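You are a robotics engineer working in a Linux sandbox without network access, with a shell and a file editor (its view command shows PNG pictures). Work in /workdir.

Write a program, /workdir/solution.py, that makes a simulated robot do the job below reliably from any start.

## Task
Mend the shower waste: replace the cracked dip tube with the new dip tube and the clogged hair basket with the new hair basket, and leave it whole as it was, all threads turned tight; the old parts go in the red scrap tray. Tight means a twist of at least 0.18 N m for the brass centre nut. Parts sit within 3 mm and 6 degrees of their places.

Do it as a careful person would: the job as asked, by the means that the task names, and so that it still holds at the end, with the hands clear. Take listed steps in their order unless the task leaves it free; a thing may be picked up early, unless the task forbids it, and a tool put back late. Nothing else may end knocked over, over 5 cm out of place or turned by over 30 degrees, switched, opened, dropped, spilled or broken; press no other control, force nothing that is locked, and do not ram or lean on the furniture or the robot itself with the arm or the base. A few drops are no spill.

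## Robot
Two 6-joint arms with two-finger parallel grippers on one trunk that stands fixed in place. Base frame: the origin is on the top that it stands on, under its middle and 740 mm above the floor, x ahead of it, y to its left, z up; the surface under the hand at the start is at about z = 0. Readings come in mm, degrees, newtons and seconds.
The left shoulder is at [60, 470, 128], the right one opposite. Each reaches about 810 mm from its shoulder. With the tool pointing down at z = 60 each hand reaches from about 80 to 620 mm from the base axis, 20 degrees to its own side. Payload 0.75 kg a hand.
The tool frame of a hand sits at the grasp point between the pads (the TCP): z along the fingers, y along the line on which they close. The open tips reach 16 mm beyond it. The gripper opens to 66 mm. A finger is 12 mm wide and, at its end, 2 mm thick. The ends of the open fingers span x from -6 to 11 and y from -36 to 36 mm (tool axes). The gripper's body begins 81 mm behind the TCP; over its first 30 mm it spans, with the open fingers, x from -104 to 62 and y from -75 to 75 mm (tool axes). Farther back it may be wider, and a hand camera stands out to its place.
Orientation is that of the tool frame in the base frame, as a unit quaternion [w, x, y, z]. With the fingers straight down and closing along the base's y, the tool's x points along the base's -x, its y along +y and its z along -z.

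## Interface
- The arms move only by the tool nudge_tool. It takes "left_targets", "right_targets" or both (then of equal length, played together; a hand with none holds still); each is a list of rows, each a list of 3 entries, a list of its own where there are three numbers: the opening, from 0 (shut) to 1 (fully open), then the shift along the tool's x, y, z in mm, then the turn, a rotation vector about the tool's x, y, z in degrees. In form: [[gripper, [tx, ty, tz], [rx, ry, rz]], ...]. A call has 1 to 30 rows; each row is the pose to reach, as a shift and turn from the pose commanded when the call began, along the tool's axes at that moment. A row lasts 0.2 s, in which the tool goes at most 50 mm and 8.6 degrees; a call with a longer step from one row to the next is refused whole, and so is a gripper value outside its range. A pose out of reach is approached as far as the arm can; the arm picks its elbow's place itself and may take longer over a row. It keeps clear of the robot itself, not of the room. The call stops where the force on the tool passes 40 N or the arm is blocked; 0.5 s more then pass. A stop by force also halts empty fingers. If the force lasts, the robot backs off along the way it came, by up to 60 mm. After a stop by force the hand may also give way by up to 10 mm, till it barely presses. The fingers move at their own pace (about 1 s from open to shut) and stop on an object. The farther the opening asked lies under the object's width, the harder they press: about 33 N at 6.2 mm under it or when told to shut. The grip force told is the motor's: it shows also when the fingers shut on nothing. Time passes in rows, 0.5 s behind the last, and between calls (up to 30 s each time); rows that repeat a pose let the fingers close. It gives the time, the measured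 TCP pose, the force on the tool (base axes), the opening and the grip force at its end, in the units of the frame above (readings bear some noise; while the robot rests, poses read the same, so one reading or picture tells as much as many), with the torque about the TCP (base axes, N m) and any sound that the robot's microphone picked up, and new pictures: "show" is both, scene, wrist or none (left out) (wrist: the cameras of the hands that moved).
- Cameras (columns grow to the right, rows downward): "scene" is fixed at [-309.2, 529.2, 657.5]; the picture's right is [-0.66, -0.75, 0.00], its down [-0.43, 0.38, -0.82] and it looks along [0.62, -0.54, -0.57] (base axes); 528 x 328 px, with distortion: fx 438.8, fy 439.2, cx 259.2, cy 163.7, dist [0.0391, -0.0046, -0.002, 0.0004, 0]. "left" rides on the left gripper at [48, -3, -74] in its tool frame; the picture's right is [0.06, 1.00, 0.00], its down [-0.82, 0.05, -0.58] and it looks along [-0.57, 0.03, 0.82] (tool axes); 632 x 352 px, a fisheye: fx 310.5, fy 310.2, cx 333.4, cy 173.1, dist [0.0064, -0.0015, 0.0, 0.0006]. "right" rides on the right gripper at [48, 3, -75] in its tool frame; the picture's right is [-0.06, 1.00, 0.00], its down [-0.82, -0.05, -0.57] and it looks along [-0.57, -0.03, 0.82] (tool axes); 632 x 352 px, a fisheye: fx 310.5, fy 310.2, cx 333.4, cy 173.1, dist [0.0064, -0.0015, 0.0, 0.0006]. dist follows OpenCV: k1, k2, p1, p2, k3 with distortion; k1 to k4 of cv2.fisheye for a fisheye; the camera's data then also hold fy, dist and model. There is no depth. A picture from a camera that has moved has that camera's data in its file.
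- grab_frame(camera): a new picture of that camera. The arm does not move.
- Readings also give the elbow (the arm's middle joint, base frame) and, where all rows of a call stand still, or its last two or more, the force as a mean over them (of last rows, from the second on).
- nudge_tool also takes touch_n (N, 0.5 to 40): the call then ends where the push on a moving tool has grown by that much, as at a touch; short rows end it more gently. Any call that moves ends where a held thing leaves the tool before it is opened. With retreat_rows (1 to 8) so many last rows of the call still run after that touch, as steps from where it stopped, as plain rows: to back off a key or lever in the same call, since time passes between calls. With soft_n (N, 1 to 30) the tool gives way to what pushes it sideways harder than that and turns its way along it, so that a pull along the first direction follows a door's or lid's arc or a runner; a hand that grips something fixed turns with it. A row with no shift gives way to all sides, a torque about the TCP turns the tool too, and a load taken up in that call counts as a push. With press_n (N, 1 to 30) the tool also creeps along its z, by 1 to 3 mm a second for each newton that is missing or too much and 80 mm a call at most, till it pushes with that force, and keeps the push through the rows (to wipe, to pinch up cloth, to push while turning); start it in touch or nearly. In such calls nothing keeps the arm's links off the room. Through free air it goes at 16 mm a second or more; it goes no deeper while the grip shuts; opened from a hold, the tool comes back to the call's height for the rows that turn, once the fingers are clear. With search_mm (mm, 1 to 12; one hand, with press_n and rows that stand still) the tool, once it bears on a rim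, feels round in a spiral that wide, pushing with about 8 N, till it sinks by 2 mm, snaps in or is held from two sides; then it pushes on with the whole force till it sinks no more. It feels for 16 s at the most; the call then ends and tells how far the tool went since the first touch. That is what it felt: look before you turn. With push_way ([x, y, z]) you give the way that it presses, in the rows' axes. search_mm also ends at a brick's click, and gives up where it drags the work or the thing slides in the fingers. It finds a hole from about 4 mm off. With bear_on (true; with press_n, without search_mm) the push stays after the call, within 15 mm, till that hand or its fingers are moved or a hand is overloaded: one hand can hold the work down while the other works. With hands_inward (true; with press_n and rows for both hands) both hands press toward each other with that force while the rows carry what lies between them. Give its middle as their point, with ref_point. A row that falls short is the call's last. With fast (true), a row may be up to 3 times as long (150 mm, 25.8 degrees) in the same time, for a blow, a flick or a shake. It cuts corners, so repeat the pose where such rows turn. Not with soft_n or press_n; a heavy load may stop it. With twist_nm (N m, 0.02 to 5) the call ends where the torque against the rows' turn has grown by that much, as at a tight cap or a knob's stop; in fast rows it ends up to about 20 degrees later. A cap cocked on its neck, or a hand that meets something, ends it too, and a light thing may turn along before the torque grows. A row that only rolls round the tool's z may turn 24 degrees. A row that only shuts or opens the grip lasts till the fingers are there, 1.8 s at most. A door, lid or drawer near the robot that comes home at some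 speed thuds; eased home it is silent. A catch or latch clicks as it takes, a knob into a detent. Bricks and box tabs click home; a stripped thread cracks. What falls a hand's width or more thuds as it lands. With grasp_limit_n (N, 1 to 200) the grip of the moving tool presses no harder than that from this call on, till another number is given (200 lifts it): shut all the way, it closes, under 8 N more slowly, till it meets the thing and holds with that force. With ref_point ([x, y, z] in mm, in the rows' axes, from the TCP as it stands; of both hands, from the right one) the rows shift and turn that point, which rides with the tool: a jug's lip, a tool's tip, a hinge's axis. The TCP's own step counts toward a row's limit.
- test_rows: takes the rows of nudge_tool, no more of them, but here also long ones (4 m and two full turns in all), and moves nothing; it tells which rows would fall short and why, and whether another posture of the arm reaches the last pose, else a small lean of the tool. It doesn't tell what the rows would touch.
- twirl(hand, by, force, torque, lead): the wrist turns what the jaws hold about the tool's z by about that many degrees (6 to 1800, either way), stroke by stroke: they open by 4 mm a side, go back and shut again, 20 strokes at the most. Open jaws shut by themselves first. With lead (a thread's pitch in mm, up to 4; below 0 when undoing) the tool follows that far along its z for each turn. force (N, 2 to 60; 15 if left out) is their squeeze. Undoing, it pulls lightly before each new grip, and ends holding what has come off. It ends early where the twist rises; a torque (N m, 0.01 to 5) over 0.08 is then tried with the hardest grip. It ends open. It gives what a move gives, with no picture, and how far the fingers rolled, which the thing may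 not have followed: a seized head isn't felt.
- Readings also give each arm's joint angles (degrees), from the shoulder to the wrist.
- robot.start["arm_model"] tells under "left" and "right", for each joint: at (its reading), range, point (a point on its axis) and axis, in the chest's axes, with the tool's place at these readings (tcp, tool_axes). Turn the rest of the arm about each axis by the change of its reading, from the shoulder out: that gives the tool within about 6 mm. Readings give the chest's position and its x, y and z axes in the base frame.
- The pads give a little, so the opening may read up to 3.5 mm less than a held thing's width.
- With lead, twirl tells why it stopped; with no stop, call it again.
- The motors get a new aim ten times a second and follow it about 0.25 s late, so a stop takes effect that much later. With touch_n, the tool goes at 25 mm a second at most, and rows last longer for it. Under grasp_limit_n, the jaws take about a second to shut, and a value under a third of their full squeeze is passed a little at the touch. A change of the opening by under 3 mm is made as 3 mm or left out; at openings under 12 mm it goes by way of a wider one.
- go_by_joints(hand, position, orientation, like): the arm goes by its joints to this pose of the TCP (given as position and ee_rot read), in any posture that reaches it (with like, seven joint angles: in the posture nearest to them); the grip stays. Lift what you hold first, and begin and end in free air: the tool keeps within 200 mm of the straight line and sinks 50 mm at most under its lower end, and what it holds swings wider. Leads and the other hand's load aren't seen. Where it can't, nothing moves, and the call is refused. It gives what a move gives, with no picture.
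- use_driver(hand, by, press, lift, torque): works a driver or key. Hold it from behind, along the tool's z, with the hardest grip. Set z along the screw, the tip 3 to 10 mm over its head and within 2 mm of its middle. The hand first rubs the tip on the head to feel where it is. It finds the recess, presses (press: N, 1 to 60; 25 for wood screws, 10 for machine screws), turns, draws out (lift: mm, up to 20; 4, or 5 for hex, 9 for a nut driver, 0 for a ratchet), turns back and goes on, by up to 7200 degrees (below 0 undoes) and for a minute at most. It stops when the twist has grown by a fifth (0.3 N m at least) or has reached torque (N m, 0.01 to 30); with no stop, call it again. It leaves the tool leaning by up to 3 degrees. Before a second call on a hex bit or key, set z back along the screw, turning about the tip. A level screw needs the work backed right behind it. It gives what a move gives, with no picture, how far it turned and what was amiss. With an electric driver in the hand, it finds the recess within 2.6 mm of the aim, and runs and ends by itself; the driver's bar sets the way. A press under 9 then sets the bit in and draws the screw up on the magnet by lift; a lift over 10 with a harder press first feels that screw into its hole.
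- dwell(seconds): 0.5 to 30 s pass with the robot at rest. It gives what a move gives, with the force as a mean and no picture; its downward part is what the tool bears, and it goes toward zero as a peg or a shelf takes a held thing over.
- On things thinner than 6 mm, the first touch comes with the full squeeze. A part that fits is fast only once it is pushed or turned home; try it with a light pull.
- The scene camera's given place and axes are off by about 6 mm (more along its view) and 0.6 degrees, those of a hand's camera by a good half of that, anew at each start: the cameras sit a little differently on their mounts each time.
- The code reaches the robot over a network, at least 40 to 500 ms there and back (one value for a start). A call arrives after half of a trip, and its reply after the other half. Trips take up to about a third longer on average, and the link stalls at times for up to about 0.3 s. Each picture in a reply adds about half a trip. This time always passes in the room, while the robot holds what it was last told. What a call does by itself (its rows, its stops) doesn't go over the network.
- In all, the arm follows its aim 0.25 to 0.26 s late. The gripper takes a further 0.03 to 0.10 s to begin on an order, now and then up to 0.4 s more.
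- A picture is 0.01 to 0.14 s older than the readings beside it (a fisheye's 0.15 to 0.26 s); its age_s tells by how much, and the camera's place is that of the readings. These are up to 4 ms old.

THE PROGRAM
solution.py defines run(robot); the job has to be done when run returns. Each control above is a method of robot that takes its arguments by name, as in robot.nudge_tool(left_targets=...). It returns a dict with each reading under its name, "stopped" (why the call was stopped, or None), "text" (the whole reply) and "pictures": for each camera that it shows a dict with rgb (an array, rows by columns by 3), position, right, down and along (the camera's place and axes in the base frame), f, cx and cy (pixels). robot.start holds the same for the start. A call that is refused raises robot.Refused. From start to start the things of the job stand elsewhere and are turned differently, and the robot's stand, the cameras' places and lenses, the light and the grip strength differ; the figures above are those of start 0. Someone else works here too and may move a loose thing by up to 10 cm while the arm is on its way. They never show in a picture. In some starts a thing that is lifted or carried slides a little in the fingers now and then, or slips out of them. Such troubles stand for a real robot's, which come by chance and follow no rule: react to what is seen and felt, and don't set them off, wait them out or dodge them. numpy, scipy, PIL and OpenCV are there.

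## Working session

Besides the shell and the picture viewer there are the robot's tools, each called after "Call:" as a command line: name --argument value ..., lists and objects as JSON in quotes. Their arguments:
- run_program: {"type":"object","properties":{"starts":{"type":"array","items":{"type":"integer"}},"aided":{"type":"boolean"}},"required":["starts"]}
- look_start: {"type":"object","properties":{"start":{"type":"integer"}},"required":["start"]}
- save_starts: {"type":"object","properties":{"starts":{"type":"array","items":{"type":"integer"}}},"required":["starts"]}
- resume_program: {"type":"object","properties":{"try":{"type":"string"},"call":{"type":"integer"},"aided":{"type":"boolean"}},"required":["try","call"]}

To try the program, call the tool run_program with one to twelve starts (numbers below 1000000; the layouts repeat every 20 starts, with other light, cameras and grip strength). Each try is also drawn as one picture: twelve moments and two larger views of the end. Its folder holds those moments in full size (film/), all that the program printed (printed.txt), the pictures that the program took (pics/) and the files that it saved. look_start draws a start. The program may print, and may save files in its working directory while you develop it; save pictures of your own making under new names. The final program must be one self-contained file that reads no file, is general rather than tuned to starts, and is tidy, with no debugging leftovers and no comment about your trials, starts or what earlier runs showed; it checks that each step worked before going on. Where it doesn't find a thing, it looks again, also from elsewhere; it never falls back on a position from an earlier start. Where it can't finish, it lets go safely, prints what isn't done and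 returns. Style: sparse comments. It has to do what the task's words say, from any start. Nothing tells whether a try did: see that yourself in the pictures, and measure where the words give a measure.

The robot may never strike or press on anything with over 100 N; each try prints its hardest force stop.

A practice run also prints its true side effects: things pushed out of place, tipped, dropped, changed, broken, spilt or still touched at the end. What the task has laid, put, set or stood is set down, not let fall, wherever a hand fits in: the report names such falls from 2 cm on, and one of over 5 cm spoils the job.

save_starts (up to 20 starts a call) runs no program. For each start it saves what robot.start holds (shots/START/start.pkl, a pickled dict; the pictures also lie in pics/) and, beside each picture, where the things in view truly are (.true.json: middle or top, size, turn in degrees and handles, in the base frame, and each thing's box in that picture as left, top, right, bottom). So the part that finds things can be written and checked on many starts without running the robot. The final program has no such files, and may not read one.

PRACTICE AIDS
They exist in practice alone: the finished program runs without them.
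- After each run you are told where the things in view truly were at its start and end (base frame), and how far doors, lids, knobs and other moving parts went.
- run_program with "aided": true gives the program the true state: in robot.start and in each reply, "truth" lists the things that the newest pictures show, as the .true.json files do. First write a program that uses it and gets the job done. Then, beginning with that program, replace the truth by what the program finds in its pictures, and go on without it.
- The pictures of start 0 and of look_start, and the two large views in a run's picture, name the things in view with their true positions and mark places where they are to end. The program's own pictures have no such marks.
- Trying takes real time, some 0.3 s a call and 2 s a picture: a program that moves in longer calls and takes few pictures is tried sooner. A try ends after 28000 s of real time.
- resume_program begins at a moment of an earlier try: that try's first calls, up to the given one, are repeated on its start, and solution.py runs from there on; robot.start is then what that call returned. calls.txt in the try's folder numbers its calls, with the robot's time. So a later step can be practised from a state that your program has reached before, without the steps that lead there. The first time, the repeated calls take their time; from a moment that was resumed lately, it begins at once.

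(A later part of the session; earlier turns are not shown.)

```bash
cd /workdir; cat src/c_arm.py
```

```text
JOINTS = [0, 1, 3, 4, 5, 6]
STIFFNESS = np.array([0.75, 4.6, 4.0, 0.17, 0.65, 0.18])  # N m per degree
SAG = np.array([0.0, -1.1, -0.38, 0.0, -0.05, 0.0])
SPARE = np.array([10, 10, 20, 10, 10, 10])
REACH, HAND = 580.0, 200.0  # shoulder to wrist with the elbow still bent; wrist to TCP


@lru_cache
def hand_points(width):
    """Points on the fingers and on the underside of the gripper's body, in the tool frame."""
    z = np.linspace(16.6, -45, 18)
    back, front, thick = (np.interp(z, [-45, -32, -12, 16.6], v) for v in ([-15, -11, -7, -2], [27, 25, 17, 8.6], [42, 14, 7, 1.5]))
    half = np.vstack([np.column_stack([x, width / 2 + y, z]) for x in (back, front) for y in (thick, 0 * z)]
                     + [np.mgrid[-104:67:17, 0:76:25, -81:-80].reshape(3, -1).T])
    return np.vstack([half, half * [1, -1, 1]])


def upheld(position, axes, steepest):
    """Whether the tool tilts by no more than that, with its body above the trays' walls."""
    return angle(axes[:, 2], -UP) <= steepest and min((position + axes @ [x, 0, -81])[2] for x in (-104, 66)) > 33


class Trouble(Exception):
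    """The job cannot go on."""


class Retry(Exception):
    """The step has to be begun again."""


class Lost(Exception):
    """Names an arm and a part that is not where that arm should have it."""


class Arm:
    """One arm, in calibrated poses. Its joints stick, so their aims lead them by the play that friction leaves."""

    def __init__(self, robot, name):
        self.robot, self.name = robot, name
        model, chest = robot.start['arm_model'][name], np.array(robot.start['chest position'])
        self.zero, self.ranges = np.array(model['at'])[JOINTS], np.array(model['range'])[JOINTS]
        self.pivots = np.array(model['point'])[JOINTS] + chest
        self.spindles = np.array([unit(model['axis'][j]) for j in JOINTS])
        self.tool = chest + model['tcp'], Rotation.from_matrix(np.array(model['tool_axes']).T).as_matrix()
        self.shoulder = self.pivots[1]
        self.side = np.sign(self.shoulder[1])
        self.offsets, self.lead, self.grip = np.zeros(6), np.zeros(6), 1.0
        self.load, self.hold, self.lean = None, None, 0
        self.read(robot.start)
        self.eye, self.gaze, _ = camera_mount(robot.start['pictures'][name], self.position, self.axes, self.width)

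    def read(self, reply):
        """Joint angles and pose are both rounded, so the two readings are merged."""
        w, x, y, z = reply[self.name + '_ee_rot']
        joints = np.array(reply[self.name + '_joint angles'])[JOINTS]
        position, axes, jacobian = self.kinematics(joints)
        error = np.r_[reply[self.name + '_position'] - position, turn_of(Rotation.from_quat([x, y, z, w]).as_matrix() @ axes.T)]
        weighted = jacobian.T * [0.2, 0.2, 0.2, 1, 1, 1]
        self.joints = joints + self.offsets + np.linalg.solve(weighted @ jacobian + np.eye(6), weighted @ error)
        self.position, self.axes, _ = self.kinematics(self.joints)
        self.width, self.reply = reply[self.name + '_width'], reply
        return reply

    def kinematics(self, joints):
        """The TCP's position and axes, and their change per degree of each joint."""
        steps = turn(self.spindles * (joints - self.zero)[:, None])
        rotation, shift, spindles, pivots = np.eye(3), np.zeros(3), [], []
        for step, spindle, pivot in zip(steps, self.spindles, self.pivots):
            spindles.append(rotation @ spindle)
            pivots.append(rotation @ pivot + shift)
            rotation = rotation @ step
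            shift = pivots[-1] - rotation @ pivot
        position = rotation @ self.tool[0] + shift
        jacobian = np.hstack([np.radians(np.cross(spindles, position - np.array(pivots))), spindles]).T
        return position, rotation @ self.tool[1], jacobian

    def solve(self, position, axes, joints):
        for _ in range(12):
            p, a, jacobian = self.kinematics(joints)
            error = np.r_[position - p, turn_of(axes @ a.T)]
            step = np.linalg.solve(jacobian.T @ jacobian + 0.01 * np.eye(6), jacobian.T @ error)
            joints = joints + step / max(1, abs(step).max() / 25)
            if abs(jacobian @ step).max() < 0.05:
                break
        return joints

    def toward(self, point):
        return bearing(point - self.shoulder)

    def reaches(self, position, axes):
        return norm(position - HAND * axes[:, 2] - self.shoulder) < REACH

    def manages(self, position, axes):
        """Whether the joints take this pose with travel to spare."""
        joints = self.solve(position, axes, self.joints)
        spare = np.minimum(joints - self.ranges[:, 0], self.ranges[:, 1] - joints)
        return self.reaches(position, axes) and norm(self.kinematics(joints)[0] - position) < 2 and (spare > SPARE).all()

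    def slant(self, position):
        """The least tilt of the fingers away from the shoulder with which the arm reaches this far."""
        return next((t for t in range(0, 40, 2) if self.reaches(position, down(self.toward(position), t))), 40)

    def move(self, position=None, axes=None, grip=None, force=None, pace=22.0, **options):
        """Goes straight to a pose. With force, it expects to meet something there and bears on it with that many N."""
        position = self.position if position is None else np.array(position, float)
        axes = self.axes if axes is None else axes
        self.grip = self.grip if grip is None else grip
        shift, twist = position - self.position, turn_of(axes @ self.axes.T)
        count = int(np.ceil(max(norm(shift) / pace, norm(twist) / 4.5))) + 2
        joints, lead, bias = self.joints, self.lead, SAG - self.offsets
        aims = [self.kinematics(joints + bias + lead)[:2]]
        for k in range(1, count + 1):
            share = np.sin(k / count * np.pi / 2)
            place = self.position + share * shift
            before, joints = joints, self.solve(place, turn(share * twist) @ self.axes, joints)
            play = np.array([0.15, 0.0016 * norm((place - self.shoulder)[:2]), 0.37, 0.1, 0.15, 0.15])
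            if force is None:
                lead = np.clip(np.clip(lead, -play, play) + 15 * play * (joints - before), -play, play)
            else:
                strain = np.degrees(self.kinematics(joints)[2][:3].T @ force) / 1000 / STIFFNESS
                goal = strain + play * np.clip(5 * (joints - self.joints + strain), -1, 1)
                lead = self.lead + share * (goal - self.lead)
            aims.append(self.kinematics(joints + bias + lead)[:2])
        start = self.joints
        reply = self.send(aims, **options)
        self.lead = joints + lead - self.joints
        if reply['stopped']:
            self.lead = np.zeros(6)
        elif force is None:
            slid = (abs(self.joints - start) > 0.2) & (lead * (self.joints - start) > 0.9 * play * abs(self.joints - start))
            self.lead = np.clip(self.lead + 0.6 * slid * (lead - self.lead), -play - 0.2, play + 0.2)
        if self.load:
            if reply['stopped']:
                self.rest()
            if self.width < self.load.width - 8:
                part, self.load = self.load, None
                part.pose = self.held()
                raise Lost(self, part)
        return reply

    def send(self, aims, **options):
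        path = aims[:1]
        for position, axes in aims[1:]:
            p, a = path[-1]
            twist = turn_of(axes @ a.T)
            count = int(max(norm(position - p) / 45, norm(twist) / 8)) + 1
            path += [(p + (position - p) * k / count, turn(twist * k / count) @ a) for k in range(1, count + 1)]
        for first in range(0, len(path) - 1, 30):
            p, a = path[first]
            rows = [[self.grip, ((q - p) @ a).tolist(), turn_of(a.T @ b).tolist()] for q, b in path[first + 1:first + 31]]
            if self.read(self.robot.nudge_tool(**{self.name + '_targets': rows}, **options))['stopped']:
                break
        return self.reply

    def rest(self, grip=None, **options):
        """Keeps the aims as they are; the fingers may move."""
        self.grip = self.grip if grip is None else grip
        aim = self.joints + self.lead
        self.read(self.robot.nudge_tool(**{self.name + '_targets': [[self.grip, [0, 0, 0], [0, 0, 0]]]}, **options))
        self.lead = aim - self.joints
        return self.reply

    def roll(self, degrees, grip=None, step=20.0, **options):
        """Turns the wrist alone, once the fingers have moved; clockwise from above is positive."""
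        count, aim = int(np.ceil(abs(degrees) / step)), self.joints + self.lead
        self.grip = self.grip if grip is None else grip
        rows = [[self.grip, [0, 0, 0], [0, 0, degrees * k / count]] for k in range(grip is None, count + 1)]
        self.read(self.robot.nudge_tool(**{self.name + '_targets': rows}, **options))
        self.lead = np.r_[(aim - self.joints)[:5], 0] * (not self.reply['stopped'])
        return self.reply

    def twist(self):
        return self.reply[self.name + '_wrist_torque'][2]

    def settle(self, position, axes, within=1.0, height=1.5, tries=6):
        """Moves and corrects until the TCP is that near, sideways and in height."""
        for _ in range(tries):
            self.move(position, axes)
            miss = self.position - position
            if self.reply['stopped']:
                break
            if norm(miss[:2]) < within and abs(miss[2]) < height and norm(turn_of(axes @ self.axes.T)) < 1.2:
                return True
        return False

    def lower(self, position, axes):
        """Comes down on a pose by feel; False if the tool lands on something before."""
        for _ in range(3):
            self.move(position, axes, pace=5, touch_n=12)
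            if self.position[2] < position[2] + 4:
                return True
        return False

    def held(self):
        return Pose(self.position + self.axes @ self.hold.foot, self.axes @ self.hold.axis)

    def keep(self, pose):
        self.hold = Pose((pose.foot - self.position) @ self.axes, pose.axis @ self.axes)

    def placing(self, spot, yaw):
        """The tool's pose that has the held part rest on that spot, at the lean that the grip asks for."""
        shape, pose = self.load.shape, leaning(yaw, self.lean)
        axes = down(yaw, self.lean + np.degrees(np.arctan2(-self.hold.axis[0], -self.hold.axis[2])))
        axes = swing(axes @ self.hold.axis, pose.axis) @ axes
        return spot - np.r_[pose.at(shape.height / 2)[:2], shape.extent(pose)[0]] - axes @ self.hold.foot, axes

    def look(self):
        picture = self.rest(show='wrist')['pictures'][self.name]
        view = View(picture, self.position + self.axes @ self.eye, self.axes @ self.gaze)
        mask_fingers(view, self.position, self.axes, self.width)
        return view


def calibrate(arms, sightings):
    """Finds the joints' offsets from sightings (arm, joints, middle and axis in the tool frame) of the shut waste."""

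    def misfit(x):
        rows = [x[:18] / np.tile([1, 1, 1, 2, 2, 2, 0.5, 0.5, 0.5], 2) * 0.6]
        for arm, joints, middle, axis in sightings:
            own = x[9 * arms.index(arm):][:9]
            position, axes, _ = arm.kinematics(joints + own[:6])
            axes = axes @ turn(own[6:])
            rows.append(np.r_[position + axes @ middle - np.r_[x[18:], 90], np.degrees(axes @ axis)[:2] * 1.5]
                        * 130 / norm(middle - arm.eye))
        return np.concatenate(rows)

    guess = np.median([arm.kinematics(q)[0] + arm.kinematics(q)[1] @ middle for arm, q, middle, _ in sightings], axis=0)
    x = least_squares(misfit, np.r_[np.zeros(18), guess[:2]], loss='soft_l1', f_scale=3).x
    x = least_squares(misfit, x, loss='cauchy', f_scale=1.5).x
    for arm, own in zip(arms, (x[:9], x[9:18])):
        arm.offsets = arm.offsets + own[:6]
        arm.eye, arm.gaze = turn(own[6:]) @ arm.eye, turn(own[6:]) @ arm.gaze
        arm.read(arm.reply)
    return Pose(np.r_[x[18:], 0])
```

```bash
cd /workdir; sed -n 1,420p src/d_job.py
```

```text
DEBUG = None
class Thing:
    """Something round to look for."""

    def __init__(self, name, shape, tint=None):
        self.name, self.shape, self.tint, self.pose = name, shape, tint, None

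    def middle(self):
        return self.pose.at(self.shape.height / 2)

    def top(self):
        return np.r_[self.middle()[:2], self.shape.extent(self.pose)[1]]

    def seen_in(self, view, prior, spread, depth=5.0, lean=3.0, others=(), least=0.4):
        pose = view.fit(self.shape.all_round() if prior.tipped else self.shape, prior, spread, depth, lean, others)
        return pose if view.merit(self, pose) > least and angle(pose.axis, prior.axis) < 12 + lean else None


class Part(Thing):
    """Heights of its foot in the waste: seat when home, entry when it first meets it.
    The fingers shut to width; their tips come to tips[0] above its foot, or to tips[1] from the foot's side."""

    def __init__(self, name, shape, seat, entry, tips, width, tint=None, steepest=57):
        super().__init__(name, shape, tint)
        self.seat, self.entry, self.tips, self.width, self.steepest = seat, entry, tips, width, steepest
        self.opening, self.snags, self.fallen = min(66, width + (12 if shape is NUT else 20)), [], False
        self.tumble, self.step = {COVER: (30, 30), NUT: (100, 20)}.get(shape, (180, 30))

    def made_out(self, views, middle, others):
        """The pose, any way up, that suits all these views best, and its merit."""
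        shape, best = self.shape.all_round(), (0.0, None)
        for guess in [guess for view in views for guess in view.guesses(self, middle, 22, 40, self.step, others)[:3]]:
            fits = [view.fit(shape, guess, 4, 5, 8, others) for view in views]
            merits = [view.merit(self, fit) * view.bare(shape, fit, others) for view, fit in zip(views, fits)]
            k = np.argmax(merits)
            if self.shape is NUT and sum(view.support(BOSS, fit) - view.support(BOSS, Pose(fit.at(17), -fit.axis))
                                         for view, fit in zip(views, fits)) < 0:
                fits[k] = Pose(fits[k].at(17), -fits[k].axis)
            best = max(best, (np.mean(merits), fits[k]), key=lambda entry: entry[0])
            if DEBUG is not None: DEBUG.append((np.mean(merits), fits[k], merits))
        return best

    def grasp(self, pose, yaw, tilt):
        """The tool's pose for a grip; yaw and tilt are taken in the part's own axes."""
        axes = swing(UP, pose.axis) @ down(yaw, tilt)
        sin, cos = np.sin(np.radians(tilt)), np.cos(np.radians(tilt))
        height = self.tips[int(cos < 0)] + np.copysign(6.1 * sin, cos) + 5.6 * cos
        return pose.at(height) - axes @ [0.3 if self.width < 30 else 2.5, 0, 11], axes

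    @lru_cache(maxsize=None)
    def lean(self, tilt):
        """The least lean at which the part can be set down from a grip of this tilt."""
        for lean in sorted(range(-175, 180, 5), key=abs):
            pose = leaning(0, lean)
            position, axes = self.grasp(pose, 0, tilt)
            if upheld(position - self.shape.extent(pose)[0] * UP, axes, self.steepest):
                return lean
        return 180


SURVEY = [(250, 110, 0), (140, 130, 0), (170, 280, 0), (70, 290, -85)]
LOOKOUTS = [(0, 0), (90, 180), (90, 90), (90, -90), (180, 135), (180, -135), (180, 45), (180, -45)]
HOME = np.array([150.0, 320.0, 220.0])
TIP = np.array([3.4, 0.0, 16.6])
CLEAR = 118.0  # height above everything on the table
STROKE, LOOSE = 200.0, 84.0  # degrees of one turn of the wrist; the nut's height at the thread's start
AJAR = 0.58
FEEL = [np.zeros(3)] * 3 + [r * heading(a) for r in (1.2, 2.2) for a in (0, 180, 90, 270)]


class Job:
    def __init__(self, robot):
        self.arms = self.left, self.right = Arm(robot, 'left'), Arm(robot, 'right')
        self.cover = Part('cover', COVER, 67, 74.5, [34, 44], 22.6)
        self.nut = Part('nut', NUT, 76, 89, [2.5, 12], 25.5, (0.05, 0.52))
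        self.old_basket = Part('clogged basket', OLD_BASKET, 45, 89, [23.5, 28], 47.5, (0.08, 0.29), 32)
        self.old_tube = Part('cracked tube', TUBE, 18, 40.5, [38.5, 20], 47.5, (0.03, 0.33), 32)
        self.new_tube = Part('new tube', TUBE, 18, 40.5, [38.5, 20], 47.5, (0.0, 0.04))
        self.new_basket = Part('new basket', BASKET, 45, 89, [22, 28], 47, (-0.3, -0.1))
        self.waste = Thing('waste', SHUT)
        self.stack = [self.old_tube, self.old_basket, self.nut, self.cover]
        self.parts = self.stack + [self.new_tube, self.new_basket]
        self.tray = self.room = self.worker = self.helper = None
        self.surveys, self.filled = 0, None

    def restack(self, stack):
        self.stack, self.waste.shape = stack, BODY
        for part in stack:
            self.waste.shape = self.waste.shape.carrying(part.shape, part.seat, part is self.cover)

    def unstack(self, part):
        self.restack([other for other in self.stack if other is not part])

    # ---- getting about and looking

    def travel(self, arm, position, axes, grip=None):
        """Goes to a pose by way of a safe height; False if it is out of reach."""
        height = CLEAR + (norm(arm.hold.foot) - 12 if arm.load else 22)
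        legs = [(position, axes, grip)]
        if norm((position - arm.position)[:2]) > 30 or angle(arm.axes[:, 0], axes[:, 0]) > 30:
            if position[2] < height - 8:
                legs.insert(0, (np.r_[position[:2], height], axes, grip))
            if arm.position[2] < height - 8:
                legs.insert(0, (np.r_[arm.position[:2], height], arm.axes, None))
        for leg in legs:
            if arm.move(*leg)['stopped']:
                return False
        if norm(arm.position - position) > 12:
            arm.move(position, axes)
        return norm(arm.position - position) < 15

    def withdraw(self, arm):
        if norm(arm.position - HOME * [1, arm.side, 1]) > 30:
            self.travel(arm, HOME * [1, arm.side, 1], down(-40 * arm.side), 1.0)

    def use(self, arm):
        self.withdraw(self.left if arm is self.right else self.right)
        return arm

    def peek(self, arm, point, yaw, gap=45.0):
        """A picture with the point between the open fingers, gap ahead of them."""
        tilt = arm.slant(point + gap * UP - 20 * heading(arm.toward(point)))
        axes = down(arm.toward(point), tilt) if tilt > 12 else turn(-tilt * heading(arm.toward(point) + 90)) @ down(yaw)
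        self.travel(arm, point + axes @ [gap / 3, 0, -gap], axes, 1.0)
        return arm.look()

    def examine(self, arm, part, middle):
        """Measures from three sides how a part lies; gives the merit and the pose."""
        gap = max(55 + part.shape.radius / 2, 135 - middle[2] if self.waste.pose.offset(middle)[0] < 160 else 0)
        views = [self.peek(arm, middle, arm.toward(middle) + swivel, gap) for swivel in (-55, 55, 0)]
        merit, pose = part.made_out(views, middle, [(self.waste.shape, self.waste.pose)])
        print('examined', round(merit, 2), pose and (pose.at(part.shape.height / 2), round(angle(pose.axis, UP)))); tr(arm, TRUE[part.name])
        return merit, pose

    def search(self, arm, thing):
        """Looks for a thing from high up, at several places round where it last was."""
        last, others = np.r_[thing.pose.foot[:2], 50], [(self.waste.shape, self.waste.pose)]
        way, tried, best = arm.toward(last), [], (0.0, None)
        for k, (distance, aside) in enumerate(LOOKOUTS):
            point = last + distance * heading(way + aside)
            point[0] = np.clip(point[0], 150 - abs(point[1]) / 1.2, 400)
            view = self.peek(arm, point, way, 180)
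            guesses = [view.fit(thing.shape, Pose(point - 48 * UP), 170, 8, 4)]
            if thing is self.waste:
                if view.merit(thing, guesses[0]) > 0.5:
                    return Pose(guesses[0].foot)
                continue
            if view.merit(thing, guesses[0]) < 0.58:
                guesses += view.guesses(thing, point, 150, 45, thing.step * 6 // 5, others)[:5]
            guesses.sort(key=lambda pose: -view.merit(thing, pose))
            for guess in guesses:
                middle = guess.at(thing.shape.height / 2)
                if view.merit(thing, guess) > 0.35 and len(tried) < 2 * k + 2 and all(norm(middle - p) > 25 for p in tried):
                    tried.append(middle)
                    best = max(best, self.examine(arm, thing, middle), key=lambda entry: entry[0])
                if best[0] > max(0.42, 0.56 - 0.04 * k):
                    return best[1]
        raise Trouble(f'the {thing.name} was not found')

    def find(self, arm, thing, yaw):
        """Brings the hand over a thing and measures where it is."""
        for _ in range(4):
            view, last = self.peek(arm, thing.top(), yaw), thing.pose
            flat = thing in (self.waste, self.nut, self.cover)
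            pose = thing.seen_in(view, last if last.tipped else Pose(last.foot), 25, 3, 0.5 if flat else 3)
            thing.pose = pose or self.search(arm, thing)
            if pose and norm(pose.foot - last.foot) < 18:
                return view
        raise Trouble(f'the {thing.name} was not seen clearly')

    def seated(self, view, part, height):
        """The part's height in the waste, if it stands there upright at about this height."""
        waste = self.waste.pose
        pose = part.seen_in(view, waste.raised(height), 4, 8, 4, [(BODY, waste)], 0.3)
        if pose and waste.offset(pose.at(part.shape.height))[0] < 2.5 and angle(pose.axis, waste.axis) < 5:
            return waste.offset(pose.foot)[1]
        return None

    def locate(self, arm, part):
        """Finds out where a part went that got away. On the waste's axis, the nut or the cover may be fast."""
        self.unstack(part)
        self.release(arm)
        part.pose, part.fallen = self.search(arm, part), True
        if part in (self.nut, self.cover) and not part.pose.tipped and self.waste.pose.offset(part.pose.foot)[0] < 4:
            self.restack(self.stack + [part])

    def survey(self):
        shots, shift = [], min(40, 25 * self.surveys) * heading(150 * self.surveys)
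        self.surveys += 1
        for arm in self.arms:
            for x, y, yaw in SURVEY:
                arm.move(shift + [x, y * arm.side, 250], down(yaw * arm.side))
                shots.append((arm, arm.look(), arm.joints))
        fits = [view.fit(SHUT, Pose([260, -20, 0]), 170, 15, 4) for _, view, _ in shots[0:2] + shots[4:6]]
        waste = max(fits, key=lambda p: p.score * min(1, p.seen / 0.7))
        if waste.score < 0.35:
            raise Retry('the waste was not found')
        for arm in self.arms:
            way = arm.toward(waste.foot)
            for swivel, least in ((0, 0), (-0.8 * way, 0), (0, 25)):
                tilt = max(least, arm.slant(waste.at(165) - 50 * heading(way)))
                axes = down(way, tilt) @ turn([0, 0, -swivel])
                arm.move(waste.at(100) + axes @ [35, 0, -75], axes)
                shots.append((arm, arm.look(), arm.joints))
            self.withdraw(arm)
        sightings = []
        for arm, view, joints in shots:
            pose, (position, axes, _) = view.fit(SHUT, waste, 28, 15, 4), arm.kinematics(joints)
            if pose.score > 0.4 and pose.seen > 0.55:
                sightings.append((arm, joints, (pose.at(90) - position) @ axes, pose.axis @ axes))
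        print('survey', round(waste.score, 2), [sum(s[0] is arm for s in sightings) for arm in self.arms])
        if min(sum(arm is seer for seer, *_ in sightings) for arm in self.arms) < 3:
            raise Retry('the waste was not seen clearly')
        self.waste.pose = calibrate(self.arms, sightings)
        for arm, view, joints in shots:
            position, axes, _ = arm.kinematics(joints + arm.offsets)
            view.eye, view.axes = position + axes @ arm.eye, axes @ arm.gaze
        views = [view for _, view, _ in shots]
        self.tray = find_tray(views[4:8])
        if not self.tray:
            raise Retry('the red tray was not found')
        for part in (self.new_tube, self.new_basket):
            poses = [part.seen_in(view, Pose([280, 230, 5]), 170, least=0.5) for view in views[:3]]
            part.pose = max(filter(None, poses), key=lambda p: p.score * p.seen, default=Pose([280, 230, 5]))
        self.worker, self.helper = sorted(self.arms, key=lambda arm: norm(self.waste.pose.foot - arm.shoulder))
        views = []
        for arm in (self.helper, self.worker):
            for x in (-20, 100):
                arm.move([x, 235 * arm.side, 250], down(0))
                views.append(arm.look())
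        self.room = find_room(views)

    # ---- handling

    def clearance(self, part, position, axes, others=()):
        """How far the hand keeps from all but this part while its fingers open and shut."""
        points = position + np.vstack([hand_points(width) for width in (part.opening, part.width + 6)]) @ axes.T
        things = [self.waste] + [other for other in self.parts if other is not part and other not in self.stack]
        wall = (abs((points - self.tray[0]) @ turn(self.tray[1] * UP))[:, :2] - [118, 98]).max(1)
        return min([shape.gap(pose, points) for shape, pose in [*others, *((thing.shape, thing.pose) for thing in things)]]
                   + [np.maximum(abs(wall) - 6, points[:, 2] - 28).min()])

    def choose_grip(self, arm, part, yaw, tilt, others):
        """The yaw and tilt nearest to these that keep the hand clear and bring a tipped part most nearly upright."""
        floor, options = min(5, part.shape.extent(part.pose)[0]), []
        for way in (bearing(part.pose.axis) if part.pose.tipped else yaw) + np.arange(0, 360, 15):
            for slope in range(tilt - 180, tilt + 180, 5):
                position, axes = part.grasp(part.pose, way, slope)
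                swivel = angle(axes[:, 1], heading(yaw + 90))
                if swivel < 165 and upheld(position, axes, max(tilt + 1, part.steepest)):
                    points = position + hand_points(part.width + 4) @ axes.T
                    if part.shape.gap(part.pose, points) > 0.5 and points[:, 2].min() > floor:
                        cost = abs(slope - tilt) / 6 + angle(axes[:, 2], -UP) / 8 + abs(part.lean(slope)) / 6 + swivel / 100
                        room = self.clearance(part, position, axes, others)
                        options.append((cost - 2 * min(5, room) - 8 * min(1, room), way, slope))
        for cost, way, slope in sorted(options):
            if arm.manages(*part.grasp(part.pose, way, slope)):
                print('grip cost %.1f way %.0f slope %d lean %d tool %.0f room %.1f' % (cost, way - yaw, slope, part.lean(slope), angle(part.grasp(part.pose, way, slope)[1][:, 2], -UP), self.clearance(part, *part.grasp(part.pose, way, slope), others)))
                return way, slope
        raise Retry(f'the {part.name} lies where it cannot be gripped')

    def take(self, arm, part, yaw, tilt=0):
        """Shuts the fingers on a part that was just seen."""
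        for _ in range(3):
            position, axes = part.grasp(part.pose, yaw, tilt)
            above = position + max(22, part.top()[2] - position[2] + 28) * UP
            if not self.travel(arm, above, axes, part.opening / 66):
                break
            arm.settle(above, axes, 1.5, 4, 2)
            if not arm.lower(position, axes):
                part.snags += [Pose(arm.position + arm.axes @ (TIP + [0, side * arm.width / 2, 0])) for side in (1, -1)]
                break
            arm.settle(position, axes, 1.0, 1.0, 3)
            pose = part.seen_in(arm.look(), part.pose, 6, 2, 1.5, least=0.3)
            if pose is None:
                break
            part.pose = Pose(pose.foot, part.pose.axis)
            miss = part.grasp(part.pose, yaw, tilt)[0] - arm.position
            if norm(miss[:2]) < 2.5 and abs(miss[2]) < 2:
                arm.keep(part.pose)
                arm.hold.foot[1] = 0
                arm.rest(0.0)
                if abs(arm.width - part.width) < 4:
                    arm.load, arm.lean, part.snags = part, part.lean(tilt), []
                    return
                break
        self.release(arm)
        raise Retry(f'the {part.name} could not be gripped')

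    def pick_up(self, arm, part, yaw, tilt=0):
        """Lifts a loose part however it lies; False if the grip had to be a crooked one."""
        stand = self.find(arm, part, yaw).fit(STAND, Pose(part.pose.foot * [1, 1, 0]), 80, 1, 0.5)
        others = [(SNAG, snag) for snag in part.snags] + [(STAND, stand)] * (stand.score > 0.42)
        tilt = max(tilt, arm.slant(part.pose.foot * [1, 1, 0] + (CLEAR + 40) * UP))
        way, slope = self.choose_grip(arm, part, yaw, tilt, others)
        self.take(arm, part, way, slope)
        arm.move(arm.position + 20 * UP)
        arm.move(arm.position + 30 * UP)
        return -10 <= slope - tilt <= 15

    def fetch(self, arm, part, yaw, tilt=0):
        """Gets a loose part upright into the fingers; a tipped one is first stood up on the table."""
        for _ in range(4):
            if self.pick_up(arm, part, yaw, tilt):
                return
            self.park(arm, yaw)
            merit, pose = self.examine(arm, part, part.middle())
            part.pose = pose if merit > 0.53 else self.search(arm, part)
        raise Trouble(f'the {part.name} could not be stood up')

    def release(self, arm):
        arm.load, arm.lean = None, 0
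        arm.move(force=0 * UP)
        arm.rest(arm.grip or min(1.0, (arm.width + 14) / 66))
        arm.move(arm.position - 35 * arm.axes[:, 2])

    def check_load(self, arm):
        """Measures how the part lies in the fingers."""
        view = arm.look()
        pose = arm.load.seen_in(view, arm.held(), 5, 4, 3, least=0.3) or arm.load.seen_in(view, arm.held(), 15, 15, 15, least=0.35)
        if pose:
            arm.keep(pose)
        return view

    def see_waste(self, arm):
        """Measures the held part and the waste under it in one picture."""
        pose = self.waste.seen_in(self.check_load(arm), self.waste.pose, 10, 2, 0.5, [(arm.load.shape, arm.held())])
        self.waste.pose = Pose((pose or self.waste.pose).foot)
        return pose

    def lift_out(self, arm, part):
        """Draws the held part out of the waste; False if what lies under it comes along."""
        position, axes = arm.position, arm.axes
        arm.settle(position + 12 * UP, axes, 3, 2.5, 3)
        under, pose = (self.old_tube, self.waste.pose.raised(18)) if part is self.old_basket else (self.waste, self.waste.pose)
        seen = under.seen_in(self.check_load(arm), pose.raised(4), 8, 10, 4, [(part.shape, arm.held())])
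        print('lift', arm.position - position, seen and seen.foot - pose.foot)
        if arm.position[2] < position[2] + 7 or seen and seen.foot[2] > pose.foot[2] + 5:
            arm.move(position, axes, force=-2 * UP)
            return False
        self.unstack(part)
        for height in range(25, int(part.entry - part.seat) + 30, 20):
            arm.move(position + height * UP, axes)
        return True

    def set_down(self, arm, spot, yaw):
        """Lays the held part there; False if it meets something on the way down."""
        if not self.travel(arm, *arm.placing(spot + 60 * UP, yaw)):
            return False
        self.check_load(arm)
        if not arm.lower(*arm.placing(spot + 7 * UP, yaw)):
            arm.move(*arm.placing(spot + 80 * UP, yaw))
            return False
        arm.move(*arm.placing(spot, yaw), force=-3 * UP)
        pose = arm.held()
        arm.load.pose = pose if arm.lean else Pose(np.r_[pose.foot[:2], spot[2]])
        self.release(arm)
        return True

    def park(self, arm, yaw):
        """Stands the held part on the bare table between the arm's foot and the post."""
        def distance(point):
            return np.linalg.norm(CELLS - point[:2], axis=2)

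        part, room = arm.load, np.minimum(self.room, distance(self.waste.pose.foot) - BODY.radius)
        for other in self.parts:
            if other is not part and other not in self.stack:
                room = np.minimum(room, distance(other.middle()) - other.shape.radius)
        cost = distance(np.array([70, 200 * arm.side])) + 10 * np.maximum(0, max(part.shape.radius + 20, 45) - room)
        cost[(distance(0 * UP) < 150) | (abs(distance(arm.shoulder) - 350) > 125) | (room < part.shape.radius + 5)] = np.inf
        while np.isfinite(cost.min()):
            spot = np.r_[CELLS.reshape(-1, 2)[cost.argmin()], 0]
            ways = [way for way in yaw + np.array([0, 40, -40, 80, -80])
                    if self.clearance(part, *arm.placing(spot, way)) > 5 and arm.manages(*arm.placing(spot, way))]
            print('spot', spot, room.flat[cost.argmin()], np.array(ways) - yaw)
            if ways and self.set_down(arm, spot, ways[0]):
                return
            cost[distance(spot) < (60 if ways else 25)] = np.inf
        raise Trouble(f'there is no room for the {part.name}')

    def waste_is_there(self, arm, yaw):
        """A wide part hides the waste from above, so it is then seen from the side."""
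        part, waste = arm.load, self.waste.pose
        if part.shape.radius < 30:
            return self.travel(arm, *arm.placing(waste.at(CLEAR - 8), yaw)) and self.see_waste(arm)
        way = arm.toward(waste.foot)
        self.travel(arm, *arm.placing(waste.at(CLEAR) - 165 * heading(way), way + 95 * arm.side))
        view = self.check_load(arm)
        view.hide(part.shape, arm.held())
        pose = self.waste.seen_in(view, waste, 14, 3, 0.5, least=0.22)
        print('sight', pose and (pose.foot - waste.foot, round(pose.score, 2), round(pose.seen, 2)))
        return pose and norm(pose.foot - waste.foot) < 12 and self.travel(arm, *arm.placing(waste.at(CLEAR - 8), yaw))

    def insert(self, arm, part, yaw):
        """Sets the held part into the waste; where it lands on the rim, it is lifted and tried again."""
        if self.waste_is_there(arm, yaw) and arm.lower(*arm.placing(self.waste.pose.at(max(part.entry + 14, 68)), yaw)):
            for shift in FEEL:
                for first in (True, False):
                    self.see_waste(arm)
                    waste = self.waste.pose
                    if first or norm((arm.held().foot - waste.foot - shift)[:2]) > 0.9:
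                        arm.settle(*arm.placing(waste.at(part.entry + 4) + shift, yaw), 0.6, 1.5, 4)
                if waste.offset(arm.held().foot)[1] > part.entry + 10:
                    break
                arm.move(*arm.placing(waste.at(max(part.entry - 7, part.seat)) + shift, yaw))
                print('peck', shift, '%.1f' % waste.offset(arm.held().foot)[1], arm.reply[arm.name + '_force'])
                if waste.offset(arm.held().foot)[1] < part.entry - 2.8:
                    return
                arm.move(*arm.placing(waste.at(part.entry + 7) + shift, yaw))
        self.park(arm, yaw)
        self.find(arm, self.waste, yaw)
        raise Retry(f'the {part.name} did not go in')

    def press_home(self, arm, height, yaw, forces):
        waste = self.waste.pose
        for step in np.arange(waste.offset(arm.held().foot)[1] - 15, height + 4, -15):
            arm.move(*arm.placing(waste.at(step), yaw))
        for force in forces:
```

```bash
cd /workdir; sed -n 415,730p src/d_job.py; cat dev/log.py
```

```text
    def press_home(self, arm, height, yaw, forces):
        waste = self.waste.pose
        for step in np.arange(waste.offset(arm.held().foot)[1] - 15, height + 4, -15):
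            arm.move(*arm.placing(waste.at(step), yaw))
        for force in forces:
            arm.move(*arm.placing(waste.at(height), yaw), force=-force * UP)
            print('press', force, '%.1f' % waste.offset(arm.held().foot)[1])
            if waste.offset(arm.held().foot)[1] < height + 1.5:
                break

    def leave_seated(self, arm, part, yaw, within):
        self.release(arm)
        self.restack(self.stack + [part])
        part.pose = self.waste.pose.raised(part.seat)
        height = self.seated(self.find(arm, self.waste, yaw), part, part.seat)
        print(part.name, 'seated', height); tr(arm, 'new', 'cover', 'nut', 'body')
        if height is None or height > part.seat + within:
            raise Lost(arm, part)

    # ---- the cover

    def hold_down(self, arm):
        """Sets the shut fingertips, coming in low, on the ledge between the cover and the flange's edge."""
        way = arm.toward(self.waste.pose.foot)
        inward, axes, radius = heading(way), down(way, 55) @ turn([0, 0, -90 * arm.side]), 58.5
        spot = self.waste.pose.at(100) - radius * inward
        arm.move(spot - 130 * inward + 106 * UP, down(way + 90 * arm.side), grip=1.0)
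        arm.move(spot - 50 * axes[:, 2], axes)
        pose = self.waste.seen_in(arm.look(), self.waste.pose, 14, 6, 1.5, least=0.3)
        arm.rest(0.0)
        for _ in range(4 if pose else 0):
            spot = pose.at(75.5) - radius * inward - axes @ TIP
            arm.settle(spot + 7 * UP, axes, 0.8, 2.5, 4)
            arm.move(spot, axes, force=-2 * UP)
            pose = self.waste.seen_in(arm.look(), pose, 6, 3, 1.5, least=0.3) or pose
            beside, height = pose.offset(arm.position + arm.axes @ TIP)
            print('ledge %.1f %.1f' % (beside, height))
            if 58.3 < beside < 61.2 and abs(height - 75) < 2.5:
                return arm.position, axes
            radius += np.clip(59.7 - beside, -2, 2) * 0.7
            arm.move(spot + 8 * UP - 3 * inward, axes)
        raise Retry('the waste could not be held down')

    def let_up(self, arm):
        way = arm.toward(self.waste.pose.foot)
        arm.move(arm.position + 8 * UP - 45 * arm.axes[:, 2])
        arm.move(self.waste.pose.at(206) - 190 * heading(way), down(way + 90 * arm.side), grip=1.0)
        self.withdraw(arm)

    def cover_yaw(self):
        """The fingers close in line with the helper's, so that the waste cannot tip toward them."""
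        return self.helper.toward(self.waste.pose.foot) + 70 * self.helper.side

    def pull_cover(self, arm, helper, yaw):
        part, ledge = self.cover, self.hold_down(helper)
        push = 0.25 * heading(helper.toward(self.waste.pose.foot)) - UP
        self.find(arm, self.waste, yaw)
        part.pose = self.waste.pose.raised(part.seat)
        self.take(arm, part, yaw)
        position, axes = arm.position, arm.axes
        for force in range(6, 36, 4):
            if force != 10:
                helper.move(*ledge, force=max(10, force - 4) * push)
            popped = 'pop' in arm.move(position, axes, force=force * UP)['text']
            print('pull', force, arm.position - position, helper.position - ledge[0])
            if popped or arm.position[2] > position[2] + 9:
                arm.move(position + 32 * UP, axes)
                break
            if helper.read(arm.reply) and helper.position[2] < ledge[0][2] - 5:
                break
        helper.read(arm.reply)
        if arm.position[2] < position[2] + 25 or norm(helper.position - ledge[0]) > 6:
            arm.move(position, axes, force=-2 * UP)
            self.release(arm)
            raise Retry('the cover did not come off')
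        self.unstack(part)

    def open_cover(self):
        arm, yaw = self.use(self.worker), self.cover_yaw()
        if self.cover in self.stack:
            self.find(arm, self.waste, yaw)
            arm.move(arm.position + 30 * UP - 30 * heading(arm.toward(arm.position)))
            try:
                self.pull_cover(arm, self.helper, yaw)
            finally:
                self.let_up(self.helper)
        else:
            self.fetch(arm, self.cover, yaw)
        self.park(arm, yaw)

    def close_cover(self):
        arm, part, yaw = self.use(self.worker), self.cover, self.cover_yaw()
        self.find(arm, self.waste, yaw)
        if part in self.stack:
            part.pose = self.waste.pose.raised(part.seat + 1)
            self.take(arm, part, yaw)
            self.unstack(part)
        else:
            self.fetch(arm, part, yaw)
            self.insert(arm, part, yaw)
        for force in range(4, 36, 5):
            heard = arm.move(*arm.placing(self.waste.pose.at(part.seat), yaw), force=-force * UP)['text']
            print('push', force, '%.1f' % self.waste.pose.offset(arm.held().foot)[1], arm.reply[arm.name + '_force'])
            if 'snap' in heard or arm.reply['stopped']:
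                break
        self.leave_seated(arm, part, yaw, 1.5 if 'snap' in heard else 0.7)

    # ---- the nut

    def nut_yaw(self):
        return 0.35 * self.worker.toward(self.waste.pose.foot)

    def centre_on_nut(self, arm, height, yaw):
        """Measures the nut between the open fingers and corrects their place; gives its height, if it is seen."""
        view = arm.look()
        self.waste.pose = Pose((self.waste.seen_in(view, self.waste.pose, 6, 2, 0.5) or self.waste.pose).foot)
        seen = self.seated(view, self.nut, height)
        position, axes = self.nut.grasp(self.waste.pose.raised(max(self.nut.seat + 0.5, seen or height)), yaw, 0)
        if norm(arm.position - position) > 1.5:
            arm.settle(position, axes, 1.0, 1.0, 4)
        return seen

    def grip_nut(self, arm, height, yaw, press):
        """Turns the open fingers to yaw, shuts them on the nut and bears down, so that the waste stays put."""
        arm.move(force=0 * UP)
        arm.roll(bearing(-arm.axes[:, 0]) - yaw, AJAR)
        seen = self.centre_on_nut(arm, height, yaw)
        arm.rest(0.0)
        arm.move(force=-press * UP)
        return seen

    def undo_nut(self):
        arm, part, yaw = self.use(self.worker), self.nut, self.nut_yaw()
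        if part not in self.stack:
            self.fetch(arm, part, yaw)
            return self.park(arm, yaw)
        start = yaw - STROKE / 2
        height = self.seated(self.find(arm, self.waste, yaw), part, part.seat + 3) or part.seat
        self.travel(arm, *part.grasp(self.waste.pose.raised(height + 20), start, 0), AJAR)
        self.centre_on_nut(arm, height, start)
        self.grip_nut(arm, height, start, 12)
        arm.roll(-45, step=5)
        arm.move(force=0 * UP)
        arm.roll(45 - STROKE)
        for _ in range(9):
            arm.roll(STROKE, AJAR)
            height = min(LOOSE, height + 2)
            height = self.centre_on_nut(arm, height, start) or height
            print('%.1f' % height, end=' ')
            arm.roll(-STROKE, 0.0)
            for _ in range(2):
                arm.roll(STROKE, AJAR)
                arm.roll(-STROKE, 0.0)
            if height > LOOSE - 1.2:
                arm.load = part
                arm.keep(self.waste.pose.raised(LOOSE))
                if self.lift_out(arm, part):
                    return self.park(arm, yaw)
                print('nut still on')
                arm.load = None
                arm.move(force=0 * UP)
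        self.release(arm)
        raise Retry('the nut did not come off')

    def run_nut_down(self, arm, start):
        """Turns the nut until it meets its seat; gives the twist that the wrist reads while the nut runs free."""
        height, drags = LOOSE, []
        for stroke in range(20):
            height = self.grip_nut(arm, height - 0.6, start, 6) or height - 0.7
            near = height < self.nut.seat + 1.3
            print('%.1f' % height, end=' ')
            if stroke > 5 and height > LOOSE - 1.5:
                break
            if not arm.roll(STROKE, step=7 if near else 20, twist_nm=0.1 if near else 0.2)['stopped']:
                drags.append(arm.twist())
            elif near:
                return np.median(drags)
        self.release(arm)
        raise Retry('the nut did not run down')

    def do_up_nut(self):
        arm, part, yaw = self.use(self.worker), self.nut, self.nut_yaw()
        if part in self.stack:
            self.undo_nut()
        self.fetch(arm, part, yaw)
        self.insert(arm, part, yaw)
        self.press_home(arm, LOOSE, yaw, (3,))
        arm.load = None
        self.restack(self.stack + [part])
        if angle(arm.axes[:, 2], -UP) > 3:
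            arm.rest(AJAR)
            arm.move(*part.grasp(self.waste.pose.raised(LOOSE), yaw, 0))
        drag = self.run_nut_down(arm, yaw + STROKE / 2)
        for enough in (0.33, 0.3, 0.27, 0.24, 0.22):
            self.grip_nut(arm, part.seat, yaw + 20, 6)
            twists = [0]
            while len(twists) < 15 and min(twists[-2:]) < 0.33:
                arm.roll(3)
                twists.append(arm.twist() - drag)
            print('twists', np.round(np.array(twists) * 100).astype(int))
            if np.convolve(twists, [0.5, 0.5]).max() >= enough:
                return self.release(arm)
        self.release(arm)
        raise Trouble('the nut did not get tight')

    # ---- the tube and the basket

    def tray_place(self, part):
        """Where a part lies along and across the tray, or None if it does not lie in it."""
        place = ((part.middle() - self.tray[0]) @ turn(self.tray[1] * UP))[:2]
        return place if (abs(place) < [105, 85]).all() and part.shape.extent(part.pose)[0] < 12 else None

    def lay_in_tray(self, arm, part):
        places = np.array([(along, across) for across in (0, 35, -35) for along in (-50, 50)])
        if self.filled is not None:
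            places = sorted(places, key=lambda place: -min(95, norm(place - self.filled)))
        for attempt in range(8):
            place = np.r_[places[attempt // 2], 0]
            spot = self.tray[0] + turn(self.tray[1] * UP) @ place
            yaw = arm.toward(spot)
            aside = 2.4 * part.shape.radius * (-1) ** attempt * heading(yaw - 90)
            self.travel(arm, *arm.placing(spot + (CLEAR + 12 * attempt) * UP + aside - 40 * heading(yaw), yaw))
            view = self.check_load(arm)
            view.hide(part.shape, arm.held())
            tray = find_tray([view], self.tray)
            print('tray', self.tray, tray)
            if tray:
                self.tray, seen = tray, tray[0] + turn(tray[1] * UP) @ place
                if norm(seen - spot) < 25 and self.set_down(arm, seen, yaw):
                    return
        raise Trouble('no place was found in the tray')

    def scrap(self, part):
        arm = self.use(self.right)
        if part in self.stack:
            yaw = arm.toward(self.waste.pose.foot)
            self.find(arm, self.waste, yaw)
            part.pose = self.waste.pose.raised(part.seat)
            self.take(arm, part, yaw, arm.slant(self.waste.pose.at(CLEAR + 40)))
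            if not self.lift_out(arm, part):
                self.release(arm)
                part.tips[0] += 1
                raise Retry(f'the {part.name} is stuck')
        elif part.fallen or self.tray_place(part) is None:
            part.fallen = False
            self.pick_up(arm, part, arm.toward(part.pose.foot))
        if arm.load:
            self.lay_in_tray(arm, part)
        view = self.peek(arm, part.top(), arm.toward(part.pose.foot), 150)
        self.tray = find_tray([view], self.tray) or self.tray
        if not part.seen_in(view, part.pose, 15):
            part.pose = self.search(arm, part)
        if self.tray_place(part) is None:
            raise Retry(f'the {part.name} is not in the tray')
        self.filled = self.tray_place(part)

    def fit_spare(self, part):
        arm = self.use(self.left)
        self.fetch(arm, part, arm.toward(part.pose.foot), arm.slant(self.waste.pose.at(CLEAR + 40)))
        yaw = arm.toward(self.waste.pose.foot)
        self.insert(arm, part, yaw)
        self.press_home(arm, part.seat, yaw, (3, 8, 14))
        self.leave_seated(arm, part, yaw, 4)

    # ---- the whole job

    def steps(self):
        return [('find the parts', self.survey),
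                ('take off the cover', self.open_cover),
                ('undo the nut', self.undo_nut),
                ('scrap the clogged basket', lambda: self.scrap(self.old_basket)),
                ('scrap the cracked tube', lambda: self.scrap(self.old_tube)),
                ('fit the new tube', lambda: self.fit_spare(self.new_tube)),
                ('fit the new basket', lambda: self.fit_spare(self.new_basket)),
                ('tighten the nut', self.do_up_nut),
                ('put on the cover', self.close_cover)]

    def attempt(self, step):
        for _ in range(6):
            try:
                return step()
            except Retry as retry:
                reason = str(retry)
            except Lost as lost:
                arm, part = lost.args
                reason = f'the {part.name} got away'
                self.locate(arm, part)
            print(f'Again: {reason}.')
        raise Trouble(reason)

    def leave(self):
        for arm in sorted(self.arms, key=lambda arm: arm.load is not None):
            with suppress(Trouble, Lost):
                if arm.load:
                    self.park(arm, bearing(-arm.axes[:, 0]))
            with suppress(Lost):
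                if arm.load:
                    arm.lower(arm.position * [1, 1, 0], arm.axes)
            if not arm.grip:
                self.release(arm)
            self.withdraw(arm)


def run(robot):
    job = Job(robot)
    steps = job.steps()
    try:
        while steps:
            job.attempt(steps[0][1])
            steps.pop(0)
    except (Trouble, robot.Refused) as trouble:
        print(f'Stopped, as {trouble}. Not done: {", ".join(name for name, _ in steps)}.')
    job.leave()


import pickle as _pk, time as _tm
np.set_printoptions(precision=1, suppress=True, linewidth=200)
_LOG = []
_OUT = open('dev.txt', 'w'); _print = print
def print(*a, **k):
    _print(*a, **k, file=_OUT, flush=True)
    if a and str(a[0]).startswith(('Again', 'Stopped')): _print('t%.0f' % _LAST[0]['time_s'], *a)
_look = Arm.look
def _logged(self):
    v = _look(self)
    d = self.reply
    _LOG.append(dict(t=d['time_s'], hand=self.name, picture=d['pictures'][self.name], eye=v.eye, axes=v.axes, free=np.packbits(v.free), position=self.position, tool=self.axes, width=self.width, truth=d.get('truth'), fits=[]))
    v.entry = _LOG[-1]
    return v
Arm.look = _logged
_fit = View.fit
def _fitted(self, shape, prior, *a, **k):
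    p = _fit(self, shape, prior, *a, **k)
    if hasattr(self, 'entry'): self.entry['fits'].append((shape.edges, shape.solids, p.foot, p.axis, p.score, p.seen, prior.foot, self.eye, self.axes))
    return p
View.fit = _fitted
def dump():
    _pk.dump(_LOG, open('log.pkl', 'wb'))
def tr(arm, *names):
    for t in arm.reply.get('truth', []):
        if 'centre' in t and any(n in t['name'] for n in names): print('     T', t['name'], t['centre'], 'yaw', t['yaw'], 'tilt', t['tilt'], t['foot_top_z'])
def say(arm, tag=''):
    d = arm.reply
    x = [l for l in d['text'].split('\n') if not l.startswith(('time_s', 'left_', 'right_', 'chest', 'left joints', 'right joints', 'truth'))]
    print(f"{d['time_s']:.0f} {arm.name[0]} {tag}", arm.position, 'F', d[arm.name + '_force'], 'Tz', d[arm.name + '_wrist_torque'][2], 'w', arm.width, d['stopped'] or '', *x)
def save(job, name):
    def plain(x):
        if isinstance(x, Pose): return ('Pose', x.foot, x.axis)
        if isinstance(x, (Thing, Arm)): return ('ref', next(k for k, v in vars(job).items() if v is x))
        if isinstance(x, list): return [plain(y) for y in x]
        return x
    st = {k: plain(getattr(job, k)) for k in ('stack', 'tray', 'room', 'worker', 'helper', 'filled')}
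    for k, v in vars(job).items():
        if isinstance(v, Thing): st[k + '.pose'] = plain(v.pose)
    for k in ('left', 'right'):
        for a in ('offsets', 'eye', 'gaze', 'lead', 'grip', 'load', 'hold'): st[k + '.' + a] = plain(getattr(getattr(job, k), a))
    _pk.dump((st, job.left.robot.start['arm_model']), open(name, 'wb'))
    print('[%s call %d]' % (name, _CALLS[0]))
def load(robot, path):
    st, model = _pk.load(open(path, 'rb'))
    global camera_mount
    camera_mount = lambda *a: (None, None, 1)
    robot.start.setdefault('pictures', {}).update(left=None, right=None)
    robot.start['arm_model'] = model
    job = Job(robot)
    def rich(x):
        if isinstance(x, tuple) and isinstance(x[0], str): return Pose(*x[1:]) if x[0] == 'Pose' else getattr(job, x[1])
        return [rich(y) for y in x] if isinstance(x, list) else x
    for k, v in st.items():
        o, _, a = k.rpartition('.'); setattr(getattr(job, o) if o else job, a, rich(v))
    for a in job.arms: a.read(robot.start)
    job.restack(job.stack)
    return job
_CALLS = [-2]
_read = Arm.read
_LAST = [None]
def _counted(self, reply):
    if reply is not _LAST[0] and reply['time_s'] > 0 and reply is not getattr(self, 'reply', None):
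        _CALLS[0] = max(_CALLS[0], 0) + 1
        x = [l for l in reply['text'].split('\n') if not l.startswith(('time_s', 'left_', 'right_', 'chest', 'left joints', 'right joints', 'truth', 'stops so far')) and l.strip()]
        if x: print('  !', _CALLS[0], reply['time_s'], self.name, ' | '.join(x)[:200])
    _LAST[0] = reply
    return _read(self, reply)
Arm.read = _counted
def _trace(cls, name):
    f = getattr(cls, name)
    def g(self, *a, **k):
        tag = ' '.join(getattr(x, 'name', '') for x in a if hasattr(x, 'name'))
        print('%d t%.0f %s %s' % (_CALLS[0], _LAST[0]['time_s'], name, tag))
        return f(self, *a, **k)
    setattr(cls, name, g)
for _n in 'search examine pick_up locate take park insert hold_down open_cover undo_nut scrap fit_spare do_up_nut close_cover leave'.split():
    if hasattr(Job, _n): _trace(Job, _n)
_MOVES = []
_send = Arm.send
def _sent(self, aims, **k):
    q0 = self.joints
    r = _send(self, aims, **k)
    _MOVES.append((self.name, r['time_s'], q0, self.solve(*aims[-1], self.joints - self.offsets) + self.offsets, self.joints, self.position))
    return r
Arm.send = _sent
_dump = dump
def dump():
    _dump(); _pk.dump(_MOVES, open('moves.pkl', 'wb'))

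_RESUME = None
_steps = Job.steps
def _saving(self):
    def wrap(k, f):
        def g():
            if k and not (_RESUME and k == _RESUME[1]): save(self, 's%d.pkl' % k)
            try: return f()
            finally: dump()
        return g
    return [(n, wrap(k, f)) for k, (n, f) in enumerate(_steps(self))][_RESUME[1] if _RESUME else 0:_STOP]
Job.steps = _saving
_STOP = None
def resume(path, k):
    global _RESUME, Job
    _RESUME = path, k
    real = Job
    def fake(robot):
        global Job
        Job = real
        return load(robot, '/workdir/runs/%s/s%d.pkl' % (path, k))
    Job = fake

_leave = Job.leave
def _left(self):
    try: _leave(self)
    finally: dump()
Job.leave = _left
TRUE = {'cover': 'chrome waste cover', 'nut': 'brass centre nut', 'clogged basket': 'clogged hair basket', 'cracked tube': 'cracked dip tube', 'new tube': 'new dip tube', 'new basket': 'new hair basket'}
```

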